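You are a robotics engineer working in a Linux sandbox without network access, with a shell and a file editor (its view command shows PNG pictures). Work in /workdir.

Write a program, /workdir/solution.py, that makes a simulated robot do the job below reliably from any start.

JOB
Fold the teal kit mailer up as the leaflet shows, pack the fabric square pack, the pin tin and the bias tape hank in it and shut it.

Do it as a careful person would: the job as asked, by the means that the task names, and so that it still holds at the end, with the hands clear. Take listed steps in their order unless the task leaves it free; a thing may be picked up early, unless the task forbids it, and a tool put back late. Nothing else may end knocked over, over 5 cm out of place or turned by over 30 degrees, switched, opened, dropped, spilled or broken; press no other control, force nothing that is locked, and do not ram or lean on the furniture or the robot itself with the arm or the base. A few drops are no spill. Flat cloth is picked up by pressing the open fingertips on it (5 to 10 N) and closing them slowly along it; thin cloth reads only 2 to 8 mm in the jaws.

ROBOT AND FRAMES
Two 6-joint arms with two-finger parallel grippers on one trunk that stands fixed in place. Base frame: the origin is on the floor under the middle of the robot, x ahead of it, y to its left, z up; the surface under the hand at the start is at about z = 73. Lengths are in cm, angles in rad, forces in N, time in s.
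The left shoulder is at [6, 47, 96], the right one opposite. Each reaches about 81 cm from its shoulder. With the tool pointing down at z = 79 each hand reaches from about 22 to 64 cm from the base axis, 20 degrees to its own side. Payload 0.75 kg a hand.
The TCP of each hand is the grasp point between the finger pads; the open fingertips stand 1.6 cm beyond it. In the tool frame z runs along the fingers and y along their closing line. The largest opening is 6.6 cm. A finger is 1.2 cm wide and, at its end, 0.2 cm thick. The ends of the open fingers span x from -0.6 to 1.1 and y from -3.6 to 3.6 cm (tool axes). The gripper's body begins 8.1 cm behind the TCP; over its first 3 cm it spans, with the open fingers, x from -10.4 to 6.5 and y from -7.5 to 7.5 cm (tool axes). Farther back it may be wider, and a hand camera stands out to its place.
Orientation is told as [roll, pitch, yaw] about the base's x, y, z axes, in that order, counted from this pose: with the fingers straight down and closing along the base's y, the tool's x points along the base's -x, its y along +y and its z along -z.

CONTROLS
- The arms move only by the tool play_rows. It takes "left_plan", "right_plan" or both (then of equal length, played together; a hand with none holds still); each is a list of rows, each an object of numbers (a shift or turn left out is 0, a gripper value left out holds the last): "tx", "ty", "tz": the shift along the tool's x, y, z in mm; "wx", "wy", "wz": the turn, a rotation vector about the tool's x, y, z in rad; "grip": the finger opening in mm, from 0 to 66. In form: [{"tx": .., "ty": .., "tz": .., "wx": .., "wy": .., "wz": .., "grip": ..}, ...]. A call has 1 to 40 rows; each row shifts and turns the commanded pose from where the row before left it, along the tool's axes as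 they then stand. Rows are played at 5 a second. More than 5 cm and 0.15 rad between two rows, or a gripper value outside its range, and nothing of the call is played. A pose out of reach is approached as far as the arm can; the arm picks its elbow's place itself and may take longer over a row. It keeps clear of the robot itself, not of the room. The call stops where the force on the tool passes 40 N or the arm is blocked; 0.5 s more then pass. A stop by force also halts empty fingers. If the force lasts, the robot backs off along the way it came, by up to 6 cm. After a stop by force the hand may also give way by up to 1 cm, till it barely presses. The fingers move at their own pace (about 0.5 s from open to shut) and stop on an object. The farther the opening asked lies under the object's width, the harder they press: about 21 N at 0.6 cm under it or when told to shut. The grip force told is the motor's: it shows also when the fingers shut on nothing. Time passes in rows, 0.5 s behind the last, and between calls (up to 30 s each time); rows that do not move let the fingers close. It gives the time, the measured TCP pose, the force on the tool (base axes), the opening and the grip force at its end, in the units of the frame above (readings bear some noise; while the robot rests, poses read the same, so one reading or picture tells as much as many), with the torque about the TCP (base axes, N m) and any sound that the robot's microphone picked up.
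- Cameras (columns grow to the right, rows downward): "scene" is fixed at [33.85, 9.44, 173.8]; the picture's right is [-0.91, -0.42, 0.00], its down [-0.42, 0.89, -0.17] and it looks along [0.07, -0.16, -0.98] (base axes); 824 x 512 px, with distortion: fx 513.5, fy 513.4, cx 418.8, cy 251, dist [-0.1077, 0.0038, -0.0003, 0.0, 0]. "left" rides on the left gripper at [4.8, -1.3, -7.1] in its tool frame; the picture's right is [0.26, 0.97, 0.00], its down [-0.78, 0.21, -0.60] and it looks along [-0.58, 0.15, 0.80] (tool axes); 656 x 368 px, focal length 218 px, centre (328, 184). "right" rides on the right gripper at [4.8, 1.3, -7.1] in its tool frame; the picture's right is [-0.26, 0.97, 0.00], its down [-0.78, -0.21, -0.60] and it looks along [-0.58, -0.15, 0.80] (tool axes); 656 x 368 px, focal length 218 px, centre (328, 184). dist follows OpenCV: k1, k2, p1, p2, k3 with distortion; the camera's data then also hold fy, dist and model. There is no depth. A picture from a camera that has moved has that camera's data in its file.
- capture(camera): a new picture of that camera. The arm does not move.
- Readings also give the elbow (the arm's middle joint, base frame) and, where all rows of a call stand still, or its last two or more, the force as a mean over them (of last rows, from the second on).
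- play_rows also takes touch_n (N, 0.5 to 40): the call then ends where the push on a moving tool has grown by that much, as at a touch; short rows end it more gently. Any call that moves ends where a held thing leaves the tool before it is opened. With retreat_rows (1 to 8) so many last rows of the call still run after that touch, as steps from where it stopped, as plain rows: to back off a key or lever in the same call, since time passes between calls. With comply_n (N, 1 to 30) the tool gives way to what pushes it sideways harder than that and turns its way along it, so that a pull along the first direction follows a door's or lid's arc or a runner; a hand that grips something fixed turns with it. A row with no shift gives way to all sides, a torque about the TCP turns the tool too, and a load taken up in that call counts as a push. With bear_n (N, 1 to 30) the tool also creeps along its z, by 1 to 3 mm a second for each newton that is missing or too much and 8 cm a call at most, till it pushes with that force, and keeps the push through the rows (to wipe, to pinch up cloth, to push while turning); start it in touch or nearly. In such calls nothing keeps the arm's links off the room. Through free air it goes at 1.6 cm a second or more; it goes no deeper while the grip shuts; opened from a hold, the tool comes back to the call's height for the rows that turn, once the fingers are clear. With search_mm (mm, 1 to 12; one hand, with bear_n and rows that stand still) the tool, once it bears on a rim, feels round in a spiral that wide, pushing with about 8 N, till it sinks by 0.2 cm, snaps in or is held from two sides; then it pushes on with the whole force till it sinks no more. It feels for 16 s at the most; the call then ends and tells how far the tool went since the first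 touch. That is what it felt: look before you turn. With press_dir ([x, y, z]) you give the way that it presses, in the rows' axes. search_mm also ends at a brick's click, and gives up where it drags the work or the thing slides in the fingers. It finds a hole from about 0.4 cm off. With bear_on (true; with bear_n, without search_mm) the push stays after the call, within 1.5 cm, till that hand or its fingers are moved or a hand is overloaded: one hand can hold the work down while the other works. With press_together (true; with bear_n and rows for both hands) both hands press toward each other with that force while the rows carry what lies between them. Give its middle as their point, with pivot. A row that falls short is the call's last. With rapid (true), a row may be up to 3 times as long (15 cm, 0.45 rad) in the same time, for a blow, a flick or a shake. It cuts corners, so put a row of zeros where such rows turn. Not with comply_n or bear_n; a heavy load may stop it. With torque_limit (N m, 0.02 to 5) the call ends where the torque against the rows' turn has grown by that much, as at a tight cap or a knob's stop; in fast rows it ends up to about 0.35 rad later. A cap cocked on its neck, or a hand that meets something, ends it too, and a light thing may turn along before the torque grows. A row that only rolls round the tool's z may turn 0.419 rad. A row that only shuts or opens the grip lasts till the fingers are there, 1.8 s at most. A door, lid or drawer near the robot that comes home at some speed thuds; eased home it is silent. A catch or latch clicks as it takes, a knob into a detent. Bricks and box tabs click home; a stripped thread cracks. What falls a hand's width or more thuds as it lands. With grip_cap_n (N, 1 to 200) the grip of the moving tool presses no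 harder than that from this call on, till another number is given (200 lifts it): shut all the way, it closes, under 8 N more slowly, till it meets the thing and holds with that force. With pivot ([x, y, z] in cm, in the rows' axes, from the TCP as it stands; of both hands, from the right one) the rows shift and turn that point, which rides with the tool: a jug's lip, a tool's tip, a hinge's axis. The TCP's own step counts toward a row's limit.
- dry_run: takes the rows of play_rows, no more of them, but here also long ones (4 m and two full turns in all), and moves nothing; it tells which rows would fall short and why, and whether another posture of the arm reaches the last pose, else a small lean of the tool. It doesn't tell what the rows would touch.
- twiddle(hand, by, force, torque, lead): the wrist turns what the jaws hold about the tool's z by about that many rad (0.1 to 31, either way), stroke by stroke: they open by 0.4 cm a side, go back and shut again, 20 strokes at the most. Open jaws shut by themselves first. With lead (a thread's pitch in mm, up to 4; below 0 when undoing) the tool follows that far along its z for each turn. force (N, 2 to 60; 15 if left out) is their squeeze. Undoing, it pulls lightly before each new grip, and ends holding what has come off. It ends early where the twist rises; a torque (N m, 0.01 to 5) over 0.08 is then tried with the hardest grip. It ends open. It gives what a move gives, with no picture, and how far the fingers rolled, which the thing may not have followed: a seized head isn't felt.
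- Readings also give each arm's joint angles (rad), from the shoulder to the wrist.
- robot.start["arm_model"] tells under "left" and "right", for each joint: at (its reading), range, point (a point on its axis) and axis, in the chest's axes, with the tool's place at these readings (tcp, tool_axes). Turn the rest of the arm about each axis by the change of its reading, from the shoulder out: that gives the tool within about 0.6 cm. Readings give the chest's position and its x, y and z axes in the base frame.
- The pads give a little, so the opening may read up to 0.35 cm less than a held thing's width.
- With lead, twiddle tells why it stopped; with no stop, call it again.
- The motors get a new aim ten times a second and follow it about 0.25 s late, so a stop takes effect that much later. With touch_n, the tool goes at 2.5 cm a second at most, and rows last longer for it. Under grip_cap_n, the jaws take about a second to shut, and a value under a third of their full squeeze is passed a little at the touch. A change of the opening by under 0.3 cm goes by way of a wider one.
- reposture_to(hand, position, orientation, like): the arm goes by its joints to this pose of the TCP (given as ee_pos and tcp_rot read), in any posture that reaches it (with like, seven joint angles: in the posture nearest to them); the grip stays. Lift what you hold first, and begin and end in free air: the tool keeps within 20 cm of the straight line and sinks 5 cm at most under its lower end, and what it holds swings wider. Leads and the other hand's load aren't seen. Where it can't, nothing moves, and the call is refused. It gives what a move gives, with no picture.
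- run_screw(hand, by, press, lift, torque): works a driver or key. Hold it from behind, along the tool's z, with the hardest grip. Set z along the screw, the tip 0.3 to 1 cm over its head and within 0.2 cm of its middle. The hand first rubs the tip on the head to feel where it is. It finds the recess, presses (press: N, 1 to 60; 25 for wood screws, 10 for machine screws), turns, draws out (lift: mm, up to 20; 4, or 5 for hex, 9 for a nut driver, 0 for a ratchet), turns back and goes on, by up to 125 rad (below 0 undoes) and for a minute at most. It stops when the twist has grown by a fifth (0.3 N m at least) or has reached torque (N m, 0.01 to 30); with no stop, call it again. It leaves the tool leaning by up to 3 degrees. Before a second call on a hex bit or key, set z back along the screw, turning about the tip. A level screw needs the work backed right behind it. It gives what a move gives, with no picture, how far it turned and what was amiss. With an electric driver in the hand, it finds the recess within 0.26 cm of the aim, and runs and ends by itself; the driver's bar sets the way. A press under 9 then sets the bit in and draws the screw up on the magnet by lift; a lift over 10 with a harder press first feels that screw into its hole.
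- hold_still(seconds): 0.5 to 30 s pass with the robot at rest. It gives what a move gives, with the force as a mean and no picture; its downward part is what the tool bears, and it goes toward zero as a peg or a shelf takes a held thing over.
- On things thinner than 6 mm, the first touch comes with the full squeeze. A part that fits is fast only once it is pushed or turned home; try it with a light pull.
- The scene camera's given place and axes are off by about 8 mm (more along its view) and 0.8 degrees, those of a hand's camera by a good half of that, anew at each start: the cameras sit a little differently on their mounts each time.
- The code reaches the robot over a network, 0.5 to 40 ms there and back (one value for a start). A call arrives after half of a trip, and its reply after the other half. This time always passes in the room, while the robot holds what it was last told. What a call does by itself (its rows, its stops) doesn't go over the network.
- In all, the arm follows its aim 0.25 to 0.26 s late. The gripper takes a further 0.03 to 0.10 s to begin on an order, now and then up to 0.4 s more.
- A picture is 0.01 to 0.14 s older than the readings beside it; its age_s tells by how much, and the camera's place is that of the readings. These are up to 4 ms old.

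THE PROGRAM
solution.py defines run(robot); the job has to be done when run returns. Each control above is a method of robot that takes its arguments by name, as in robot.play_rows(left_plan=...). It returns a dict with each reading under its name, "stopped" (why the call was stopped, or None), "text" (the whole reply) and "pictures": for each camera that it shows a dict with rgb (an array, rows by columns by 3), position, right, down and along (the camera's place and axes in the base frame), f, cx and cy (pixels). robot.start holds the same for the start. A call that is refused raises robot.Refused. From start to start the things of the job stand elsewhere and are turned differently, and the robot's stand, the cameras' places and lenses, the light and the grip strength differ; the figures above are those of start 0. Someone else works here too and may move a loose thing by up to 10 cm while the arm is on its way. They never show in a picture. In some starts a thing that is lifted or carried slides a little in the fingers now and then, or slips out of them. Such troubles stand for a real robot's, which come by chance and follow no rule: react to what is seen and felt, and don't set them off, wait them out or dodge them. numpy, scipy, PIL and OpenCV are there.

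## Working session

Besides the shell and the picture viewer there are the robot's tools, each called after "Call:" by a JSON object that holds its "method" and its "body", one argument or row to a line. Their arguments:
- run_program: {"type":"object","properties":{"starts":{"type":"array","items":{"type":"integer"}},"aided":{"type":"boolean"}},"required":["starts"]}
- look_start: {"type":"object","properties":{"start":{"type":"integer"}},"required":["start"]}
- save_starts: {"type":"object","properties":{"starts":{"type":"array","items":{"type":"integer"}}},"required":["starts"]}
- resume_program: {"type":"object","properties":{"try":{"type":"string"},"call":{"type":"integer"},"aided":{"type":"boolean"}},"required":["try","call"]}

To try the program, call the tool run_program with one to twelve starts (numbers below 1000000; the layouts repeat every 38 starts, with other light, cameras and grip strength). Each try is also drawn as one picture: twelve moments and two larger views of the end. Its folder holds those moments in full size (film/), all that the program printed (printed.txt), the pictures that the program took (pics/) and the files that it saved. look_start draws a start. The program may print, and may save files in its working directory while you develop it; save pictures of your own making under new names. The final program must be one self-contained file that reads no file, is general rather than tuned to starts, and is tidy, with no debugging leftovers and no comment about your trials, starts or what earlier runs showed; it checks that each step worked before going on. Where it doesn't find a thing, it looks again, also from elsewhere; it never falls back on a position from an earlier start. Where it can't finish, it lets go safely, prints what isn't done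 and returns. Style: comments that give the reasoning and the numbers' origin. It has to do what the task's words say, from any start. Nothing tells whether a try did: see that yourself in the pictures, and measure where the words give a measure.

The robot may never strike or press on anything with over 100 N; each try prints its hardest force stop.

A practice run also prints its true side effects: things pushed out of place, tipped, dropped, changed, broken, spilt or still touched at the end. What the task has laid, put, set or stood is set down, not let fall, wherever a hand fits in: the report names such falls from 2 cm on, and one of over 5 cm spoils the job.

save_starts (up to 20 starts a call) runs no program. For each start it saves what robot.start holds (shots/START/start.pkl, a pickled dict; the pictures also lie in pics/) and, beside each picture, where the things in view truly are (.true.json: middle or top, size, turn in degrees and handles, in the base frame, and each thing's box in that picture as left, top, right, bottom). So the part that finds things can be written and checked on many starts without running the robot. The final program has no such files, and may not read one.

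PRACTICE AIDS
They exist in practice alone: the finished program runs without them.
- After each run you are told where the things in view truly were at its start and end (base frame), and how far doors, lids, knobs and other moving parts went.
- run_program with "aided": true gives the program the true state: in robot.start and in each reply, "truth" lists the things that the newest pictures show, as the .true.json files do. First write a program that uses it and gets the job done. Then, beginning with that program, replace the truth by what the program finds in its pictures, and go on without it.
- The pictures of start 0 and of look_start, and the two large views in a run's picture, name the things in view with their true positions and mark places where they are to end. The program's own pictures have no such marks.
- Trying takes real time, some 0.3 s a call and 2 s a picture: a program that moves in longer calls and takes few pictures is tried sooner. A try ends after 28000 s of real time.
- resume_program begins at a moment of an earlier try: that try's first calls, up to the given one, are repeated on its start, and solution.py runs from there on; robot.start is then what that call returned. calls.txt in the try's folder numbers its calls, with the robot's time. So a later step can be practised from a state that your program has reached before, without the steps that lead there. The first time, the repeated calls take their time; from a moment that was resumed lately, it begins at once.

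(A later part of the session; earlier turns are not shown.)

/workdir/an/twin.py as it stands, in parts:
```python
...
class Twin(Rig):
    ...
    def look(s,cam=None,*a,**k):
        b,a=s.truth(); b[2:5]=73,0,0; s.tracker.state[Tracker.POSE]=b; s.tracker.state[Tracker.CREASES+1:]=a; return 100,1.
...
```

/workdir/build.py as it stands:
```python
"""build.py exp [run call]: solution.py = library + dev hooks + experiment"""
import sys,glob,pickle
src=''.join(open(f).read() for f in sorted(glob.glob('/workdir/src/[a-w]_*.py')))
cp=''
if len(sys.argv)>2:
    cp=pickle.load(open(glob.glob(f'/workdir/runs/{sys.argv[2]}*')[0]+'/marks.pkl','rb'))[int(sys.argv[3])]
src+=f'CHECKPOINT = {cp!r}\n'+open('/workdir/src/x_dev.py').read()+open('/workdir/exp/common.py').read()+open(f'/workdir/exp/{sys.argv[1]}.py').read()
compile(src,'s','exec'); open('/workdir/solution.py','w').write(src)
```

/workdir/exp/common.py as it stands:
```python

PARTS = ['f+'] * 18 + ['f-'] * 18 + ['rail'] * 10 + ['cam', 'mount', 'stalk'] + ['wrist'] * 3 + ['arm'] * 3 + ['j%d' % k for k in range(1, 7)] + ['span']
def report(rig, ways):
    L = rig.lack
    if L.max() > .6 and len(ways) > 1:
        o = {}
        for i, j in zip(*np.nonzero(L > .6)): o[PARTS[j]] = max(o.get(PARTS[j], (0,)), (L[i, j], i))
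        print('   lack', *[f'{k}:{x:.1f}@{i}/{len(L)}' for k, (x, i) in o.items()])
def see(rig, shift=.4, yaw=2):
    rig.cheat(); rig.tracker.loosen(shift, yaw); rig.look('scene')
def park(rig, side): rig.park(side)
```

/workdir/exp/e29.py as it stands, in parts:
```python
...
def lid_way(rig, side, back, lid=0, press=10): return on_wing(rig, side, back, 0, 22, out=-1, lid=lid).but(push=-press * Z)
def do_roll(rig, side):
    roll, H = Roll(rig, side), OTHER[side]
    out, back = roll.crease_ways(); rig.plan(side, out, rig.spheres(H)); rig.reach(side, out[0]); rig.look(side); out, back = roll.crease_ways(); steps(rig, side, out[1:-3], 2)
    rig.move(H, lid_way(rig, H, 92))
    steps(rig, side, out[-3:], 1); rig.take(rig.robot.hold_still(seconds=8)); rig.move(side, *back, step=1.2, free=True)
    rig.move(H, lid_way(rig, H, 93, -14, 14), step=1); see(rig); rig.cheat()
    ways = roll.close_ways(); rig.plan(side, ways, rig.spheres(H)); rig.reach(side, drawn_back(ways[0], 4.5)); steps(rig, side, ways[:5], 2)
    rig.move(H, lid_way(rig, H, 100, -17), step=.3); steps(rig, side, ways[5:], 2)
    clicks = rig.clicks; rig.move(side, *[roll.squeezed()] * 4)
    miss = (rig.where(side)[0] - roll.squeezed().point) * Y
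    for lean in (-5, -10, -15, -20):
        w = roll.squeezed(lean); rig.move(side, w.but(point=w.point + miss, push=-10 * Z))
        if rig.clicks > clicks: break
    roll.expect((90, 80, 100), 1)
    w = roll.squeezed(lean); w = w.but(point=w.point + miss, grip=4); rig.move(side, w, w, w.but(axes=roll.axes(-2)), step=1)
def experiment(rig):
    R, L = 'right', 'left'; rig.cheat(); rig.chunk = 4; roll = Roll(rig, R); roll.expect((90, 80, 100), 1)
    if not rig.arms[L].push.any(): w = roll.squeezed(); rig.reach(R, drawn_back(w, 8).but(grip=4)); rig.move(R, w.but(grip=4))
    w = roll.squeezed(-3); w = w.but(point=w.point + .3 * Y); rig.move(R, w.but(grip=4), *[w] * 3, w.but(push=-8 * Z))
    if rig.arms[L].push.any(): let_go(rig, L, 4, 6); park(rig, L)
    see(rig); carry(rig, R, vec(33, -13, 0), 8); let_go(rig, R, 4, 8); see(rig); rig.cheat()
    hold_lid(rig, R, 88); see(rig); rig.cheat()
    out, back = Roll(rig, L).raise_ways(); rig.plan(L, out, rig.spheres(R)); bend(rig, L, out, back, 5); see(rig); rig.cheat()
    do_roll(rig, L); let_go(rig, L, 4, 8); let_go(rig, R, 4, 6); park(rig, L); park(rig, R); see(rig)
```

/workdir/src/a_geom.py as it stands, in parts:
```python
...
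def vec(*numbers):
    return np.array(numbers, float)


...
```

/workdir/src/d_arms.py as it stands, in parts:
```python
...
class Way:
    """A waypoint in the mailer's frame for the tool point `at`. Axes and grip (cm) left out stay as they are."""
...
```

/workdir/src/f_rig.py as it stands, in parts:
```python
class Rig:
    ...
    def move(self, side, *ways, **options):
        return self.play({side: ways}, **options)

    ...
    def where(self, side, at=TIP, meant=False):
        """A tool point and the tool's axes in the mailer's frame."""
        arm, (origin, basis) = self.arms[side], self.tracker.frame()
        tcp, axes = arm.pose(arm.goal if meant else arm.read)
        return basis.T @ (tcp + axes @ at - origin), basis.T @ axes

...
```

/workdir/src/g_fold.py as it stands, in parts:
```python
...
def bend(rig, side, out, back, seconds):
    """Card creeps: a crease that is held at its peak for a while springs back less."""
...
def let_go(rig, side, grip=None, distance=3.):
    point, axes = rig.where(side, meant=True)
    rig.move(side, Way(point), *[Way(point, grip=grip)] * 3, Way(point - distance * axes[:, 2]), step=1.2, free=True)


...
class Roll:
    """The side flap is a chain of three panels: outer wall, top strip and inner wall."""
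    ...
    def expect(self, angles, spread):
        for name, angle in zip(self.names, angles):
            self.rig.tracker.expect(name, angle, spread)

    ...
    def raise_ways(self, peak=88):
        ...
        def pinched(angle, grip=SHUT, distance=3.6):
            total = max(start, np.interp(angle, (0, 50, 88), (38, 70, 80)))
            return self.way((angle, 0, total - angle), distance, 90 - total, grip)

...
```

```bash
cd /workdir; head -30 runs/072_start12/printed.txt | cut -c1-230
```

```text
205 r -1.1,-8.6,1.2 e -0.2,0.1,-0.2 F -1,-0,13 g0.82 H 6,-3,6 |36.1 -14.2 0.0 y-2 t0| RO=90 RI=100 RFE=90 RT=80 LBE=80 L=-4 F=84 B=89 RW=7 LFE=76 
206 l 5.3,12.7,12.9 e 0.0,-0.0,-0.1 F 11,-7,-7 g4.01 H -2,-1,14 L=-1 LI=30 
207 l -9.2,54.2,22.9 e -0.3,0.1,-0.1 F 1,1,2 g6.59 H -1,0,13 
208 look s 212 0.86 [ 36.3 -14.1  -1.1] F=83 B=89 LFE=76 LBE=80 LI=31 RFE=90 RBE=81 RO=90 RT=80 RI=100 RW=8 / |36.1 -14.3 0.0 y-2 t0| RO=90 RI=100 RFE=90 RT=80 F=84 B=89 RW=7 LFE=76 LBE=80 
209 r -4.0,-8.3,1.3 e 0.1,-0.3,-0.1 F 5,2,-0 g0.82 |33.5 -13.6 0.0 y-3 t0| 
210 look s 215 0.88 [ 33.7 -13.3  -2.3] F=83 B=89 LFE=76 LBE=80 LI=31 RFE=90 RBE=81 RO=91 RT=80 RI=100 RW=8 / |33.5 -13.6 0.0 y-3 t0| RO=90 RI=100 RFE=90 RT=80 F=84 B=89 RW=7 LFE=76 LBE=80 
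211 r -1.5,-8.7,1.3 e 0.2,-0.2,-0.1 F 4,1,1 g0.82 |32.9 -13.3 0.0 y-1 t0| 
212 look s 216 0.89 [ 33.1 -13.   -0.6] F=83 B=89 LFE=76 LBE=80 LI=31 RFE=90 RBE=81 RO=91 RT=80 RI=100 RW=8 / |32.9 -13.3 0.0 y-1 t0| RO=90 RI=100 RFE=90 RT=80 F=84 B=89 RW=7 LFE=76 LBE=80 
213 r -4.2,-8.6,8.5 e -0.0,-0.2,-0.3 F 2,3,-4 g3.96 |32.6 -12.8 0.0 y0 t0| 
214 look s 254 0.89 [ 32.8 -12.6   0.6] F=83 B=89 LFE=76 LBE=80 LI=31 RFE=90 RBE=80 RO=91 RT=80 RI=100 RW=8 / |32.6 -12.8 0.0 y0 t0| RT=80 RFE=90 RI=99 RO=90 RW=7 F=84 B=89 LFE=76 LBE=80 
215 r 7.9,-16.1,15.3 e -0.2,0.1,0.1 F 1,-1,4 g5.05 
216 r 6.2,-7.1,11.0 e 0.1,0.1,0.2 F -7,0,4 g0.19 |33.1 -12.7 0.1 y0 t0| RW=5 
217 r 6.2,-7.1,11.0 e 0.2,0.1,0.2 F 3,1,16 g0.19 
218 look s 245 0.82 [ 33.1 -12.5   0.4] F=86 B=89 LFE=76 LBE=80 LI=31 RFE=89 RBE=80 RO=91 RT=80 RI=100 RW=5 / |33.1 -12.7 0.1 y0 t1| RW=5 RT=80 RI=99 RO=90 B=89 RFE=90 F=84 LBE=80 
219 l -0.7,23.5,3.7 e 0.2,-0.1,0.1 F -3,4,6 g3.42 H 1,1,15 
220 l -0.5,19.3,3.0 e -0.1,0.1,0.2 F -1,2,-1 g0.18 H 2,1,16 LI=34 LT=2 LO=4 
221 l -0.4,17.9,6.1 e -0.0,0.3,-0.4 F 1,2,-7 g0.21 H 1,0,15 |33.1 -12.8 0.3 y0 t2| LO=21 L=1 
222 l -0.2,13.3,10.1 e 0.2,0.4,-0.1 F -6,12,2 g0.21 H 2,0,16 LI=16 LT=-1 LO=62 LFE=84 LBE=87 
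223 l -0.5,10.3,10.8 e -0.1,0.1,-0.0 F -7,14,2 g0.21 H 1,-1,15 |33.1 -12.8 0.1 y0 t0| LI=-0 LT=-4 LO=85 LFE=89 LBE=89 
225 l -0.4,17.0,13.3 e -0.0,-0.2,-0.1 F 6,-9,-3 g2.99 H 1,1,14 |33.1 -12.9 0.2 y0 t2| LI=18 LT=1 
226 look s 185 0.79 [ 33.3 -12.6   0.2] F=86 B=89 LFE=76 LBE=80 LI=18 RFE=89 RBE=79 RO=90 RT=79 RI=100 RW=5 / |33.1 -12.9 0.2 y0 t2| RW=6 LI=18 RT=80 RI=99 RO=90 B=89 RFE=90 
   lack f+:4.2@0/8 f-:4.2@0/8
   lack f+:5.1@13/14 f-:4.5@13/14 rail:6.4@13/14 cam:1.3@13/14
227 l -0.5,21.4,0.5 e -0.0,0.0,0.0 F 1,-2,2 g0.01 stopped in row 17 (left hand): the force on the tool passed its limit at 42 N (the readings are from after the stop); the commanded pose is now the me LO=46 
228 look l 1 1.00 [ 33.3 -12.6   0.2] F=86 B=89 LFE=76 LBE=80 LI=18 RFE=89 RBE=79 RO=90 RT=79 RI=100 RW=5 / |33.2 -12.8 0.2 y-1 t2| RW=6 RT=80 LI=18 RI=99 RO=90 LO=46 B=89 RFE=90 
229 l 0.1,21.1,0.3 e -0.0,0.0,-0.0 F 0,0,1 g0.01 stopped in row 3 (left hand): the force on the tool passed its limit at 40 N (the readings are from after the stop); the commanded pose is now the mea |33.3 -12.8 0.1 y-1 t0| 
230 l 0.0,7.6,8.8 e 0.4,-0.1,0.8 F -3,7,5 g0.01 LI=41 LT=10 LO=90 L=-1 
231 r 5.6,-7.3,11.0 e 0.4,-0.1,0.2 F 4,-2,11 g0.19 H -3,6,6 L=3 
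232 l 0.1,7.2,8.3 e 0.5,-0.2,0.9 F -3,5,8 g0.01 H 5,-2,11 LI=54 LT=12 
233 l -0.0,7.2,7.2 e 0.4,0.1,0.0 F -3,5,9 g0.01 H 5,-2,12 LT=14 LI=82 
```

```bash
cd /workdir; python - <<'E'
s=open('exp/e29.py').read()
i=s.index("    if not rig.arms[L].push.any(): w = roll"); j=s.index("    out, back = Roll(rig, L)")
s=s[:i]+s[j:]
s=s.replace("bend(rig, L, out, back, 5); see(rig)","bend(rig, L, out, back, 5); Roll(rig, L).expect((46, 0, 21), 4); rig.look(L); see(rig)")
s=s.replace("step=1.2, free=True)\n    rig.move(H, lid_way(rig, H, 93","step=1.2, free=True); roll.expect((50, 54, 40), 4); rig.look(side)\n    rig.move(H, lid_way(rig, H, 93")
s=s.replace("for lean in (-5, -10, -15, -20):","for lean in (-5, -8, -11, -14):").replace("miss, push=-10 * Z))","miss, push=-18 * Z))")
s=s.replace("do_roll(rig, L); let_go(rig, L, 4, 8)","do_roll(rig, L); p = rig.where(L, meant=True)[0]; rig.move(L, Way(p + vec(-1, .5, 7)), free=True)")
open('exp/e29.py','w').write(s)
s=open('src/g_fold.py').read()
s=s.replace("(38, 70, 80)","(38, 70, 86)")
open('src/g_fold.py','w').write(s)
E
python build.py e29 072_start12 218
```

```text
(no output)
```

Call:
{"method": "resume_program", "body": {
  "try": "072_start12",
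  "call": 218,
  "aided": true
}}

```text
start 12: the program ran to its end; ended at 776 s after 38 calls; force stops 0; side effects: none; picture: runs/073_start12/film.png
truly, at the start (base frame, cm): teal kit mailer middle [38.2, -12.3, 73.1], turned -102.0 degrees; fabric square pack middle [55.6, 26.0, 74.2], turned 121.0 degrees; teal kit mailer inside top [38.6, -12.4, 73.3], turned -102.0 degrees; pin tin middle [48.5, 22.8, 74.2], turned 112.0 degrees; bias tape hank middle [42.2, 18.7, 74.2], turned 120.0 degrees; teal kit mailer front wall middle [29.6, -10.5, 73.1], turned to 0.0 degrees (shut 90.0, open 0.0); notions tray middle [49.0, 22.6, 73.6], turned 117.0 degrees; teal kit mailer left front ear middle [32.1, 0.7, 73.1], turned to -0.0 degrees (shut 90.0, open 0.0); teal kit mailer left outer wall middle [40.8, -0.1, 73.1], turned to -0.0 degrees (shut 90.0, open 0.0); teal kit mailer right front ear middle [27.3, -21.7, 73.1], turned to -0.0 degrees (shut 90.0, open 0.0); teal kit mailer left inner wall middle [42.3, 6.6, 73.1], turned to 0.0 degrees (shut 90.0, open 0.0); teal kit mailer back wall middle [46.8, -14.2, 73.1], turned to -0.0 degrees (shut 90.0, open 0.0); teal kit mailer right outer wall middle [35.5, -24.6, 73.1], turned to -0.0 degrees (shut 90.0, open 0.0); teal kit mailer left wall top middle [41.6, 3.3, 73.1], turned to 0.0 degrees (shut 90.0, open 0.0); teal kit mailer left back ear middle [49.1, -2.9, 73.1], turned to 0.0 degrees (shut 90.0, open 0.0); teal kit mailer right wall top middle [34.8, -28.0, 73.1], turned to 0.0 degrees (shut 90.0, open 0.0)
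truly, at the end (base frame, cm): teal kit mailer middle [32.9, -12.9, 73.1], turned -91.0 degrees; fabric square pack middle [55.6, 26.0, 74.2], turned 121.0 degrees; teal kit mailer inside top [33.3, -12.9, 73.3], turned -91.0 degrees; pin tin middle [48.5, 22.8, 74.2], turned 112.0 degrees; bias tape hank middle [42.2, 18.7, 74.2], turned 120.0 degrees; teal kit mailer right lid wing middle [38.8, -23.5, 85.0], turned to 6.4 degrees (shut 90.0, open 0.0); teal kit mailer right wall top middle [32.7, -21.9, 79.5], turned to 80.1 degrees (shut 90.0, open 0.0); teal kit mailer right outer wall middle [32.7, -22.2, 76.3], turned to 89.6 degrees (shut 90.0, open 0.0); teal kit mailer right front ear middle [29.3, -21.8, 76.4], turned to 89.5 degrees (shut 90.0, open 0.0); teal kit mailer right inner wall middle [32.7, -21.5, 76.5], turned to 99.1 degrees (shut 90.0, open 0.0); teal kit mailer right back ear middle [36.0, -22.0, 76.3], turned to 89.5 degrees (shut 90.0, open 0.0); teal kit mailer tuck flap middle [39.8, -13.0, 93.2], turned to 0.2 degrees (shut 90.0, open 0.0); teal kit mailer lid middle [39.2, -13.0, 84.9], turned to -1.5 degrees (shut 90.0, open 0.0); teal kit mailer front wall middle [27.0, -12.8, 76.3], turned to 84.6 degrees (shut 90.0, open 0.0); notions tray middle [49.0, 22.6, 73.6], turned 117.0 degrees; teal kit mailer back wall middle [38.7, -13.0, 76.3], turned to 87.5 degrees (shut 90.0, open 0.0)
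truly, parts that move: teal kit mailer front wall turns from 90 (shut) to 0 (open) degrees: 0 at the start, 0 to 84.6 on the way, 84.6 at the end; teal kit mailer left front ear turns from 90 (shut) to 0 (open) degrees: -0 at the start, -0 to 90.2 on the way, 89.5 at the end; teal kit mailer left outer wall turns from 90 (shut) to 0 (open) degrees: -0 at the start, -0 to 90.4 on the way, 89.6 at the end; teal kit mailer right front ear turns from 90 (shut) to 0 (open) degrees: -0 at the start, -0 to 90 on the way, 89.5 at the end; teal kit mailer left inner wall turns from 90 (shut) to 0 (open) degrees: 0 at the start, 0 to 110 on the way, 99.5 at the end; teal kit mailer back wall turns from 90 (shut) to 0 (open) degrees: -0 at the start, -0 to 88.9 on the way, 87.5 at the end; teal kit mailer right outer wall turns from 90 (shut) to 0 (open) degrees: -0 at the start, -0 to 90.4 on the way, 89.6 at the end; teal kit mailer left wall top turns from 90 (shut) to 0 (open) degrees: 0 at the start, -3.5 to 92.3 on the way, 79.7 at the end
E=89 RBE=90 RO=90 RT=80 RI=100 RW=5 / |33.1 -12.8 0.2 y-1 t2| RW=6 LI=20 LO=46 RT=80 LFE=80 LBE=85 RI=99 RO=90 
230 l -0.1,12.3,8.2 e 0.3,0.2,-0.2 F -5,7,5 g0.02 H 1,1,16 LO=72 LBE=88 LFE=86 
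231 l 0.0,8.0,7.9 e 0.4,0.2,-0.1 F -4,10,8 g0.02 H 1,-0,16 |33.1 -12.8 0.1 y-1 t0| LT=16 LI=56 LO=90 LBE=90 LFE=90 
232 r 5.4,-6.9,11.1 e 0.1,0.3,0.3 F 6,3,7 g0.21 H -4,9,7 L=4 
233 l -0.1,7.6,7.2 e 0.3,0.1,-0.2 F -3,6,9 g0.02 H 6,3,8 LT=20 LI=74 
234 l -0.1,7.2,6.8 e 0.3,0.1,-0.4 F -4,7,12 g0.02 H 5,3,9 LT=56 LI=48 
235 l -0.1,7.0,6.6 e 0.3,-0.0,-0.2 F -4,11,17 g0.02 H 5,3,9 LT=84 LI=36 
237 l 1.6,12.5,7.6 e 0.1,0.2,-0.0 F 4,-6,-7 g0.02 H 2,3,9 |33.2 -13.0 0.1 y-1 t0| LT=53 LO=50 LBE=85 LFE=82 
238 look l 36 0.82 [ 33.4 -13.    0.3] F=86 B=89 LFE=76 LBE=83 LO=49 LT=54~3 LI=40~3 RFE=89 RBE=90 RO=90 RT=80 RI=100 RW=6 / |33.2 -13.0 0.1 y-1 t0| RW=5 LI=36 LT=53 LO=50 LBE=85 RT=80 RBE=90 LFE=82 L=5 RI=99 
239 r 6.8,-7.1,11.0 e 0.7,0.1,0.3 F -2,3,19 g0.21 |33.3 -12.9 0.5 y-1 t4| L=-3 
240 look s 191 0.74 [ 33.8 -12.9  -0.3] F=86 B=88 L=-7 LFE=82 LBE=83 LO=48 LT=53 LI=36 RFE=89 RBE=90 RO=90 RT=80 RI=100 RW=6 / |33.3 -12.9 0.5 y-1 t4| RW=6 LI=36 LT=53 LO=50 RT=80 LFE=82 RBE=90 L=-3 RI=99 RO=90 
241 l -2.7,12.1,10.5 e 0.4,-0.3,0.1 F -2,2,4 g5.55 H -1,4,19 
242 l -2.6,7.1,7.3 e -0.0,0.0,-0.1 F -4,7,5 g4.76 H 1,3,19 LT=65 LFE=87 LI=42 LO=75 
243 l -2.9,6.2,4.8 e -0.3,0.1,-0.3 F -5,12,3 g3.53 H 2,1,19 |33.2 -13.1 0.1 y-1 t0| LT=78 LFE=89 LI=52 LO=90 L=-5 F=84 
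244 l -2.6,6.8,3.7 e -0.2,-0.0,-0.1 F -6,13,4 g2.78 H 0,0,18 LT=89 LI=60 
245 r 5.5,-7.3,11.0 e 0.5,-0.1,0.3 F 8,2,7 g0.20 L=-2 
246 l -1.3,6.7,1.6 e -0.4,-0.3,-0.0 F -6,14,4 g2.94 H 10,1,7 LI=69 LT=92 
247 l -0.9,8.8,1.7 e 0.0,-0.3,0.3 F 5,-18,-5 g0.89 H 4,-1,8 |33.4 -13.4 0.0 y-3 t0| LI=110 LT=70 
248 l -0.9,8.8,1.6 e -0.0,-0.0,0.2 F -3,9,27 g0.90 H 4,-2,8 
249 l -0.9,8.8,1.6 e -0.0,-0.1,0.2 F -5,16,27 g1.03 H 3,-1,9 LI=103 LT=77 
250 l -0.9,8.9,1.6 e 0.0,-0.2,0.2 F -6,16,25 g1.27 H 2,-2,9 heard: click, click LI=101 LT=80 
251 l -1.1,9.1,1.2 e -0.2,0.0,-0.2 F 7,-15,-5 g3.97 H 2,-3,10 
252 l -2.0,9.5,8.2 e -0.1,-0.1,-0.2 F 6,-15,-3 g3.97 H 1,-2,11 
253 r 5.5,-12.6,12.9 e 0.1,0.1,0.0 F 7,1,-7 g4.02 |32.9 -12.9 0.0 y-1 t0| 
254 l -4.1,52.9,23.3 e -0.1,0.0,0.3 F 0,-1,3 g6.53 
255 r -3.9,-27.0,23.1 e -0.2,0.1,0.1 F 1,-2,5 g6.61 
256 look s 261 0.83 [ 33.2 -12.9  -0.7] F=87 B=89 L=-2 LFE=82 LBE=83 LO=90 LT=80 LI=100 RFE=89 RBE=89 RO=90 RT=80 RI=100 RW=7 / |32.9 -12.9 0.0 y-1 t0| RW=6 RT=80 RO=90 RFE=90 RI=99 RBE=90 F=85 B=88
```

```bash
cd /workdir; ls runs/073_start12/pics | tail -4; python - <<'E'
import cv2,glob,numpy as np
f=sorted(glob.glob('runs/073_start12/pics/*scene.png'))[-1]
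a=cv2.imread(f); b=cv2.imread('start0/pics/000_scene.png')
import pickle
print(a.shape)
c=cv2.resize(a[130:390,330:640],None,fx=2.2,fy=2.2,interpolation=cv2.INTER_CUBIC)
d=cv2.resize(a[0:230,110:410],None,fx=2.487,fy=2.487,interpolation=cv2.INTER_CUBIC)[:c.shape[0]]
cv2.imwrite('tmp/a.png',np.hstack([c[:d.shape[0]],d]))
E
```

```text
297_scene.json
297_scene.png
313_scene.json
313_scene.png
(512, 824, 3)
```

View /workdir/tmp/a.png

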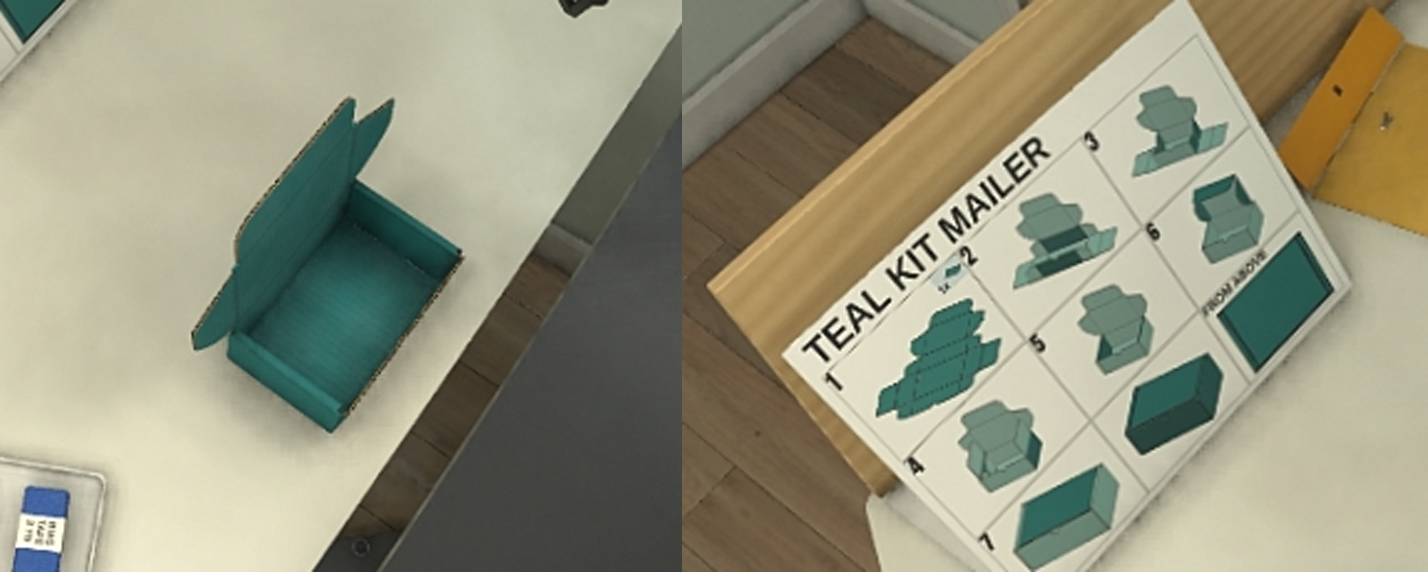

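```bash
cd /workdir; ls; wc -l src/*.py exp/common.py exp/e26.py exp/e29.py; cat build.py; cat src/a_geom.py src/b_model.py
```

```text
an
build.py
dev
exp
pics
runs
shots
solution.py
src
start0
tmp
  117 src/a_geom.py
  101 src/b_model.py
  257 src/c_vision.py
  103 src/d_arms.py
  120 src/e_plan.py
  124 src/f_rig.py
  288 src/g_fold.py
   15 src/w_tmp.py
   69 src/x_dev.py
   11 exp/common.py
   23 exp/e26.py
   22 exp/e29.py
 1250 total
"""build.py exp [run call]: solution.py = library + dev hooks + experiment"""
import sys,glob,pickle
src=''.join(open(f).read() for f in sorted(glob.glob('/workdir/src/[a-w]_*.py')))
cp=''
if len(sys.argv)>2:
    cp=pickle.load(open(glob.glob(f'/workdir/runs/{sys.argv[2]}*')[0]+'/marks.pkl','rb'))[int(sys.argv[3])]
src+=f'CHECKPOINT = {cp!r}\n'+open('/workdir/src/x_dev.py').read()+open('/workdir/exp/common.py').read()+open(f'/workdir/exp/{sys.argv[1]}.py').read()
compile(src,'s','exec'); open('/workdir/solution.py','w').write(src)
import re
from dataclasses import dataclass, field, replace
from functools import partial

import cv2
import numpy as np
from scipy.ndimage import map_coordinates
from scipy.spatial.distance import cdist
from scipy.spatial.transform import Rotation

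# ---------------------------------------------------------------- geometry

X, Y, Z = np.eye(3)
SIDES = {'left': 1, 'right': -1}
OTHER = {'left': 'right', 'right': 'left'}


def vec(*numbers):
    return np.array(numbers, float)


def unit(v):
    return v / np.linalg.norm(v)


def sind(degrees):
    return np.sin(np.radians(degrees))


def cosd(degrees):
    return np.cos(np.radians(degrees))


def spin(rotvec):
    """Rotation matrix of a rotation vector (rad)."""
    return cv2.Rodrigues(np.array(rotvec, float))[0]


def turn(axis, degrees):
    return spin(np.radians(degrees) * axis)


def rotvec_of(matrix):
    return Rotation.from_matrix(matrix).as_rotvec()


def attitude(yaw=0, du=0, dv=0):
    """Tool axes: fingers down and closing along the second axis, turned by yaw,
    then leaned so that the hand's body moves du and dv degrees along the first two axes."""
    return spin(np.radians([-dv, du, 0])) @ turn(Z, yaw) @ np.diag([-1., 1., -1.])


# ---------------------------------------------------------------- arm kinematics

# Link sizes as robot.start['arm_model'] gives them (cm). The model's third joint is a dummy.
UPPER_ARM, FOREARM, HAND = vec(5.955, 0, 30), 30., 20.
# The usable ranges. Near the straight elbow (0.196) and wrist (0) small moves need wild joint turns,
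# and the shoulder keeps 0.05 in reserve for pressing.
JOINT_LOW = vec(-3., -1.8, .55, -3., .2, -3.)
JOINT_HIGH = vec(3., 1.17, 3.05, 3., 2.15, 3.)
JOINT_RESERVE, LONGEST_SPAN = .08, 59.3
LINK_TO_TOOL = np.array([[0, 0, 1.], [0, 1, 0], [-1, 0, 0]])


def shoulder(side):
    return vec(6, 47 * SIDES[side], 96)


def read_joints(side, reading):
    """The six joint angles, signed so that both arms share one model."""
    q = np.array(reading[side + '_joint angles'])[[0, 1, 3, 4, 5, 6]]
    return q * [-1, 1, 1, -1, 1, -1] if side == 'left' else q


def forward(side, q):
    """TCP, tool axes, and a point on and the direction of each joint's axis."""
    base = spin(q[0] * Z)
    upper = base @ spin(q[1] * Y)
    fore = upper @ spin((q[2] - np.pi / 2) * Y)
    rolled = fore @ spin(q[3] * X)
    hand = rolled @ spin(q[4] * Y)
    top = shoulder(side)
    elbow = top + upper @ UPPER_ARM
    wrist = elbow + FOREARM * fore[:, 0]
    points = np.array([top, top, elbow, wrist, wrist, wrist])
    axes = np.array([Z, base[:, 1], base[:, 1], fore[:, 0], rolled[:, 1], hand[:, 0]])
    return wrist + HAND * hand[:, 0], hand @ spin(q[5] * X) @ LINK_TO_TOOL, points, axes


def inverse(side, tcp, axes, near=None):
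    """Joint angles for a tool pose; of the wrist's two solutions the one closer to near."""
    wrist = tcp - HAND * axes[:, 2] - shoulder(side)
    upper = np.linalg.norm(UPPER_ARM)
    span = min(np.linalg.norm(wrist), upper + FOREARM - 1e-3)
    azimuth = np.arctan2(wrist[1], wrist[0])
    slope = np.arctan2(wrist[2], np.hypot(*wrist[:2]))
    upper_slope = slope + np.arccos((upper ** 2 + span ** 2 - FOREARM ** 2) / (2 * upper * span))
    fore_slope = slope - np.arccos((FOREARM ** 2 + span ** 2 - upper ** 2) / (2 * FOREARM * span))
    fore = spin(azimuth * Z) @ spin(-fore_slope * Y)
    along = fore.T @ axes[:, 2]
    pitch, roll = np.arccos(np.clip(along[0], -1, 1)), np.arctan2(along[1], -along[2])
    across = (fore @ spin(roll * X) @ spin(pitch * Y)).T @ axes[:, 1]
    lift = np.arctan2(UPPER_ARM[2], UPPER_ARM[0]) - upper_slope
    q = vec(azimuth, lift, np.pi / 2 - fore_slope - lift, roll, pitch, np.arctan2(across[2], across[1]))
    if near is None:
        return q
    flipped = q * [1, 1, 1, 1, -1, 1] + [0, 0, 0, np.pi, 0, np.pi]
    return min((near + (k - near + np.pi) % (2 * np.pi) - np.pi for k in (q, flipped)),
               key=lambda k: np.abs(k - near).sum())


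def joint_margin(side, tcp, axes):
    """How far (rad) the tightest joint is from its limit at this pose; below 0 is out of reach."""
    q = inverse(side, tcp, axes)
    return min((q - JOINT_LOW).min(), (JOINT_HIGH - q).min())


# ---------------------------------------------------------------- the mailer's shape

# Mailer frame: origin on the table under the middle of the base, u toward the lid, v to the left.
# The outlines (cm) were measured on the flat blank. The creases lie in the card's middle plane.
TABLE_Z, CARD = 73., .3


class Panel:
    def __init__(self, name, parent, hinge, outward, outline):
        self.name, self.parent = name, parent
        self.hinge, self.outward = vec(*hinge, CARD / 2), vec(*outward, 0)
        self.axis = np.cross(self.outward, Z)  # a positive angle folds the panel up
        corners = np.array([(u, v, CARD / 2) for u, v in outline])
        if np.cross(corners[1] - corners[0], corners[2] - corners[1])[2] < 0:
            corners = corners[::-1]
        self.corners = corners
        self.edges = np.roll(corners, -1, 0) - corners
        self.normals = np.array([unit(np.cross(edge, Z)) for edge in self.edges])

    def on_crease(self, *points):
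        return self.parent and all(abs((p - self.hinge) @ self.outward) < .01 for p in points)


def make_panels():
    def both(half):
        return half + [(u, -v) for u, v in reversed(half)]

    panels = [Panel('base', None, (0, 0), (1, 0), both([(-5.65, 9.3), (5.65, 9.3)])),
              Panel('front', 'base', (-5.65, 0), (-1, 0), both([(-11.85, 9), (-5.65, 9)])),
              Panel('back', 'base', (5.65, 0), (1, 0), both([(5.65, 9), (12, 9)])),
              Panel('lid', 'back', (12, 0), (1, 0), both([(12, 8.2), (23.05, 8.2)])),
              Panel('tuck', 'lid', (23.05, 0), (1, 0),
                    both([(23.05, 7.75), (26.55, 7.75), (27.65, 7.45), (28.45, 6.65), (28.75, 5.55)]))]
    for side, s in SIDES.items():
        for name, parent, crease, outline in (
                ('front ear', 'front', 9, [(-11.65, 9), (-11.52, 11.65), (-10.17, 14.13),
                                           (-6.35, 14.13), (-6, 13.8), (-6, 9)]),
                ('back ear', 'back', 9, [(11.75, 9), (11.6, 11.7), (10.2, 14.13),
                                         (6.35, 14.13), (6, 13.8), (6, 9)]),
                ('outer', 'base', 9.3, [(-5.77, 9.3), (-5.77, 15.65), (5.77, 15.65), (5.77, 9.3)]),
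                ('top', side + ' outer', 15.65, [(-5.35, 15.65), (-5.33, 16.4), (5.33, 16.4), (5.35, 15.65)]),
                ('inner', side + ' top', 16.4, [(-5.33, 16.4), (-5.02, 22.37), (5.02, 22.37), (5.33, 16.4)]),
                ('wing', 'lid', 8.2, [(12.25, 8.2), (12.7, 9.6), (13.4, 10.7), (14.4, 11.7), (15.6, 12.65),
                                      (17, 13.57), (20.5, 13.57), (22.38, 8.2)])):
            panels.append(Panel(f'{side} {name}', parent, (0, s * crease), (0, s), [(u, s * v) for u, v in outline]))
    return panels


PANELS = make_panels()
INDEX = {panel.name: i for i, panel in enumerate(PANELS)}


def lineage(i):
    """The panel's number and those of all panels between it and the base."""
    return [i] + lineage(INDEX[PANELS[i].parent]) if i else []


CARRIED_BY = np.array([[j in lineage(i) for j in range(len(PANELS))] for i in range(len(PANELS))])


def edge_samples(step=.4):
    """Points on all cut edges and creases: panel, place, outward normal, and whether it is a cut."""
    samples = []
    for i, panel in enumerate(PANELS):
        children = [p for p in PANELS if p.parent == panel.name]
        for start, edge, normal in zip(panel.corners, panel.edges, panel.normals):
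            if any(child.on_crease(start, start + edge) for child in children):
                continue
            count = max(1, int(np.linalg.norm(edge) / step))
            for point in start + np.outer((np.arange(count) + .5) / count, edge):
                in_notch = point[0] < -11 and abs(point[1]) < 1.3
                on_tab = abs(point[1]) > 22.3 and 1.8 < abs(point[0]) < 4.1
                if panel.on_crease(start, start + edge):
                    samples += [(i, point, normal, False), (i, point, -normal, False)]
                elif not in_notch and not on_tab:
                    samples.append((i, point, normal, True))
    return [np.array(column) for column in zip(*samples)]


def place_panels(origin, axes, angles):
    """Rotation and shift that take each panel from the flat blank to its place."""
    rotations, shifts = [axes], [origin]
    for panel, angle in zip(PANELS[1:], angles[1:]):
        parent = INDEX[panel.parent]
        rotation = rotations[parent] @ turn(panel.axis, angle)
        rotations.append(rotation)
        shifts.append(shifts[parent] + (rotations[parent] - rotation) @ panel.hinge)
    return np.array(rotations), np.array(shifts)


def cast_rays(placed, eye, points, grow=0.):
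    """For each panel and point: where the ray from the eye meets the panel (1 = at the point), or inf."""
    hits = []
    for panel, rotation, shift in zip(PANELS, *placed):
        start, ways = (eye - shift) @ rotation, (points - eye) @ rotation
        t = (CARD / 2 - start[2]) / (ways[:, 2] + 1e-12)
        beyond = (start + t[:, None] * ways) @ panel.normals.T - (panel.corners * panel.normals).sum(1)
        hits.append(np.where((t > 0) & (beyond.max(1) < grow), t, np.inf))
    return np.array(hits)
```

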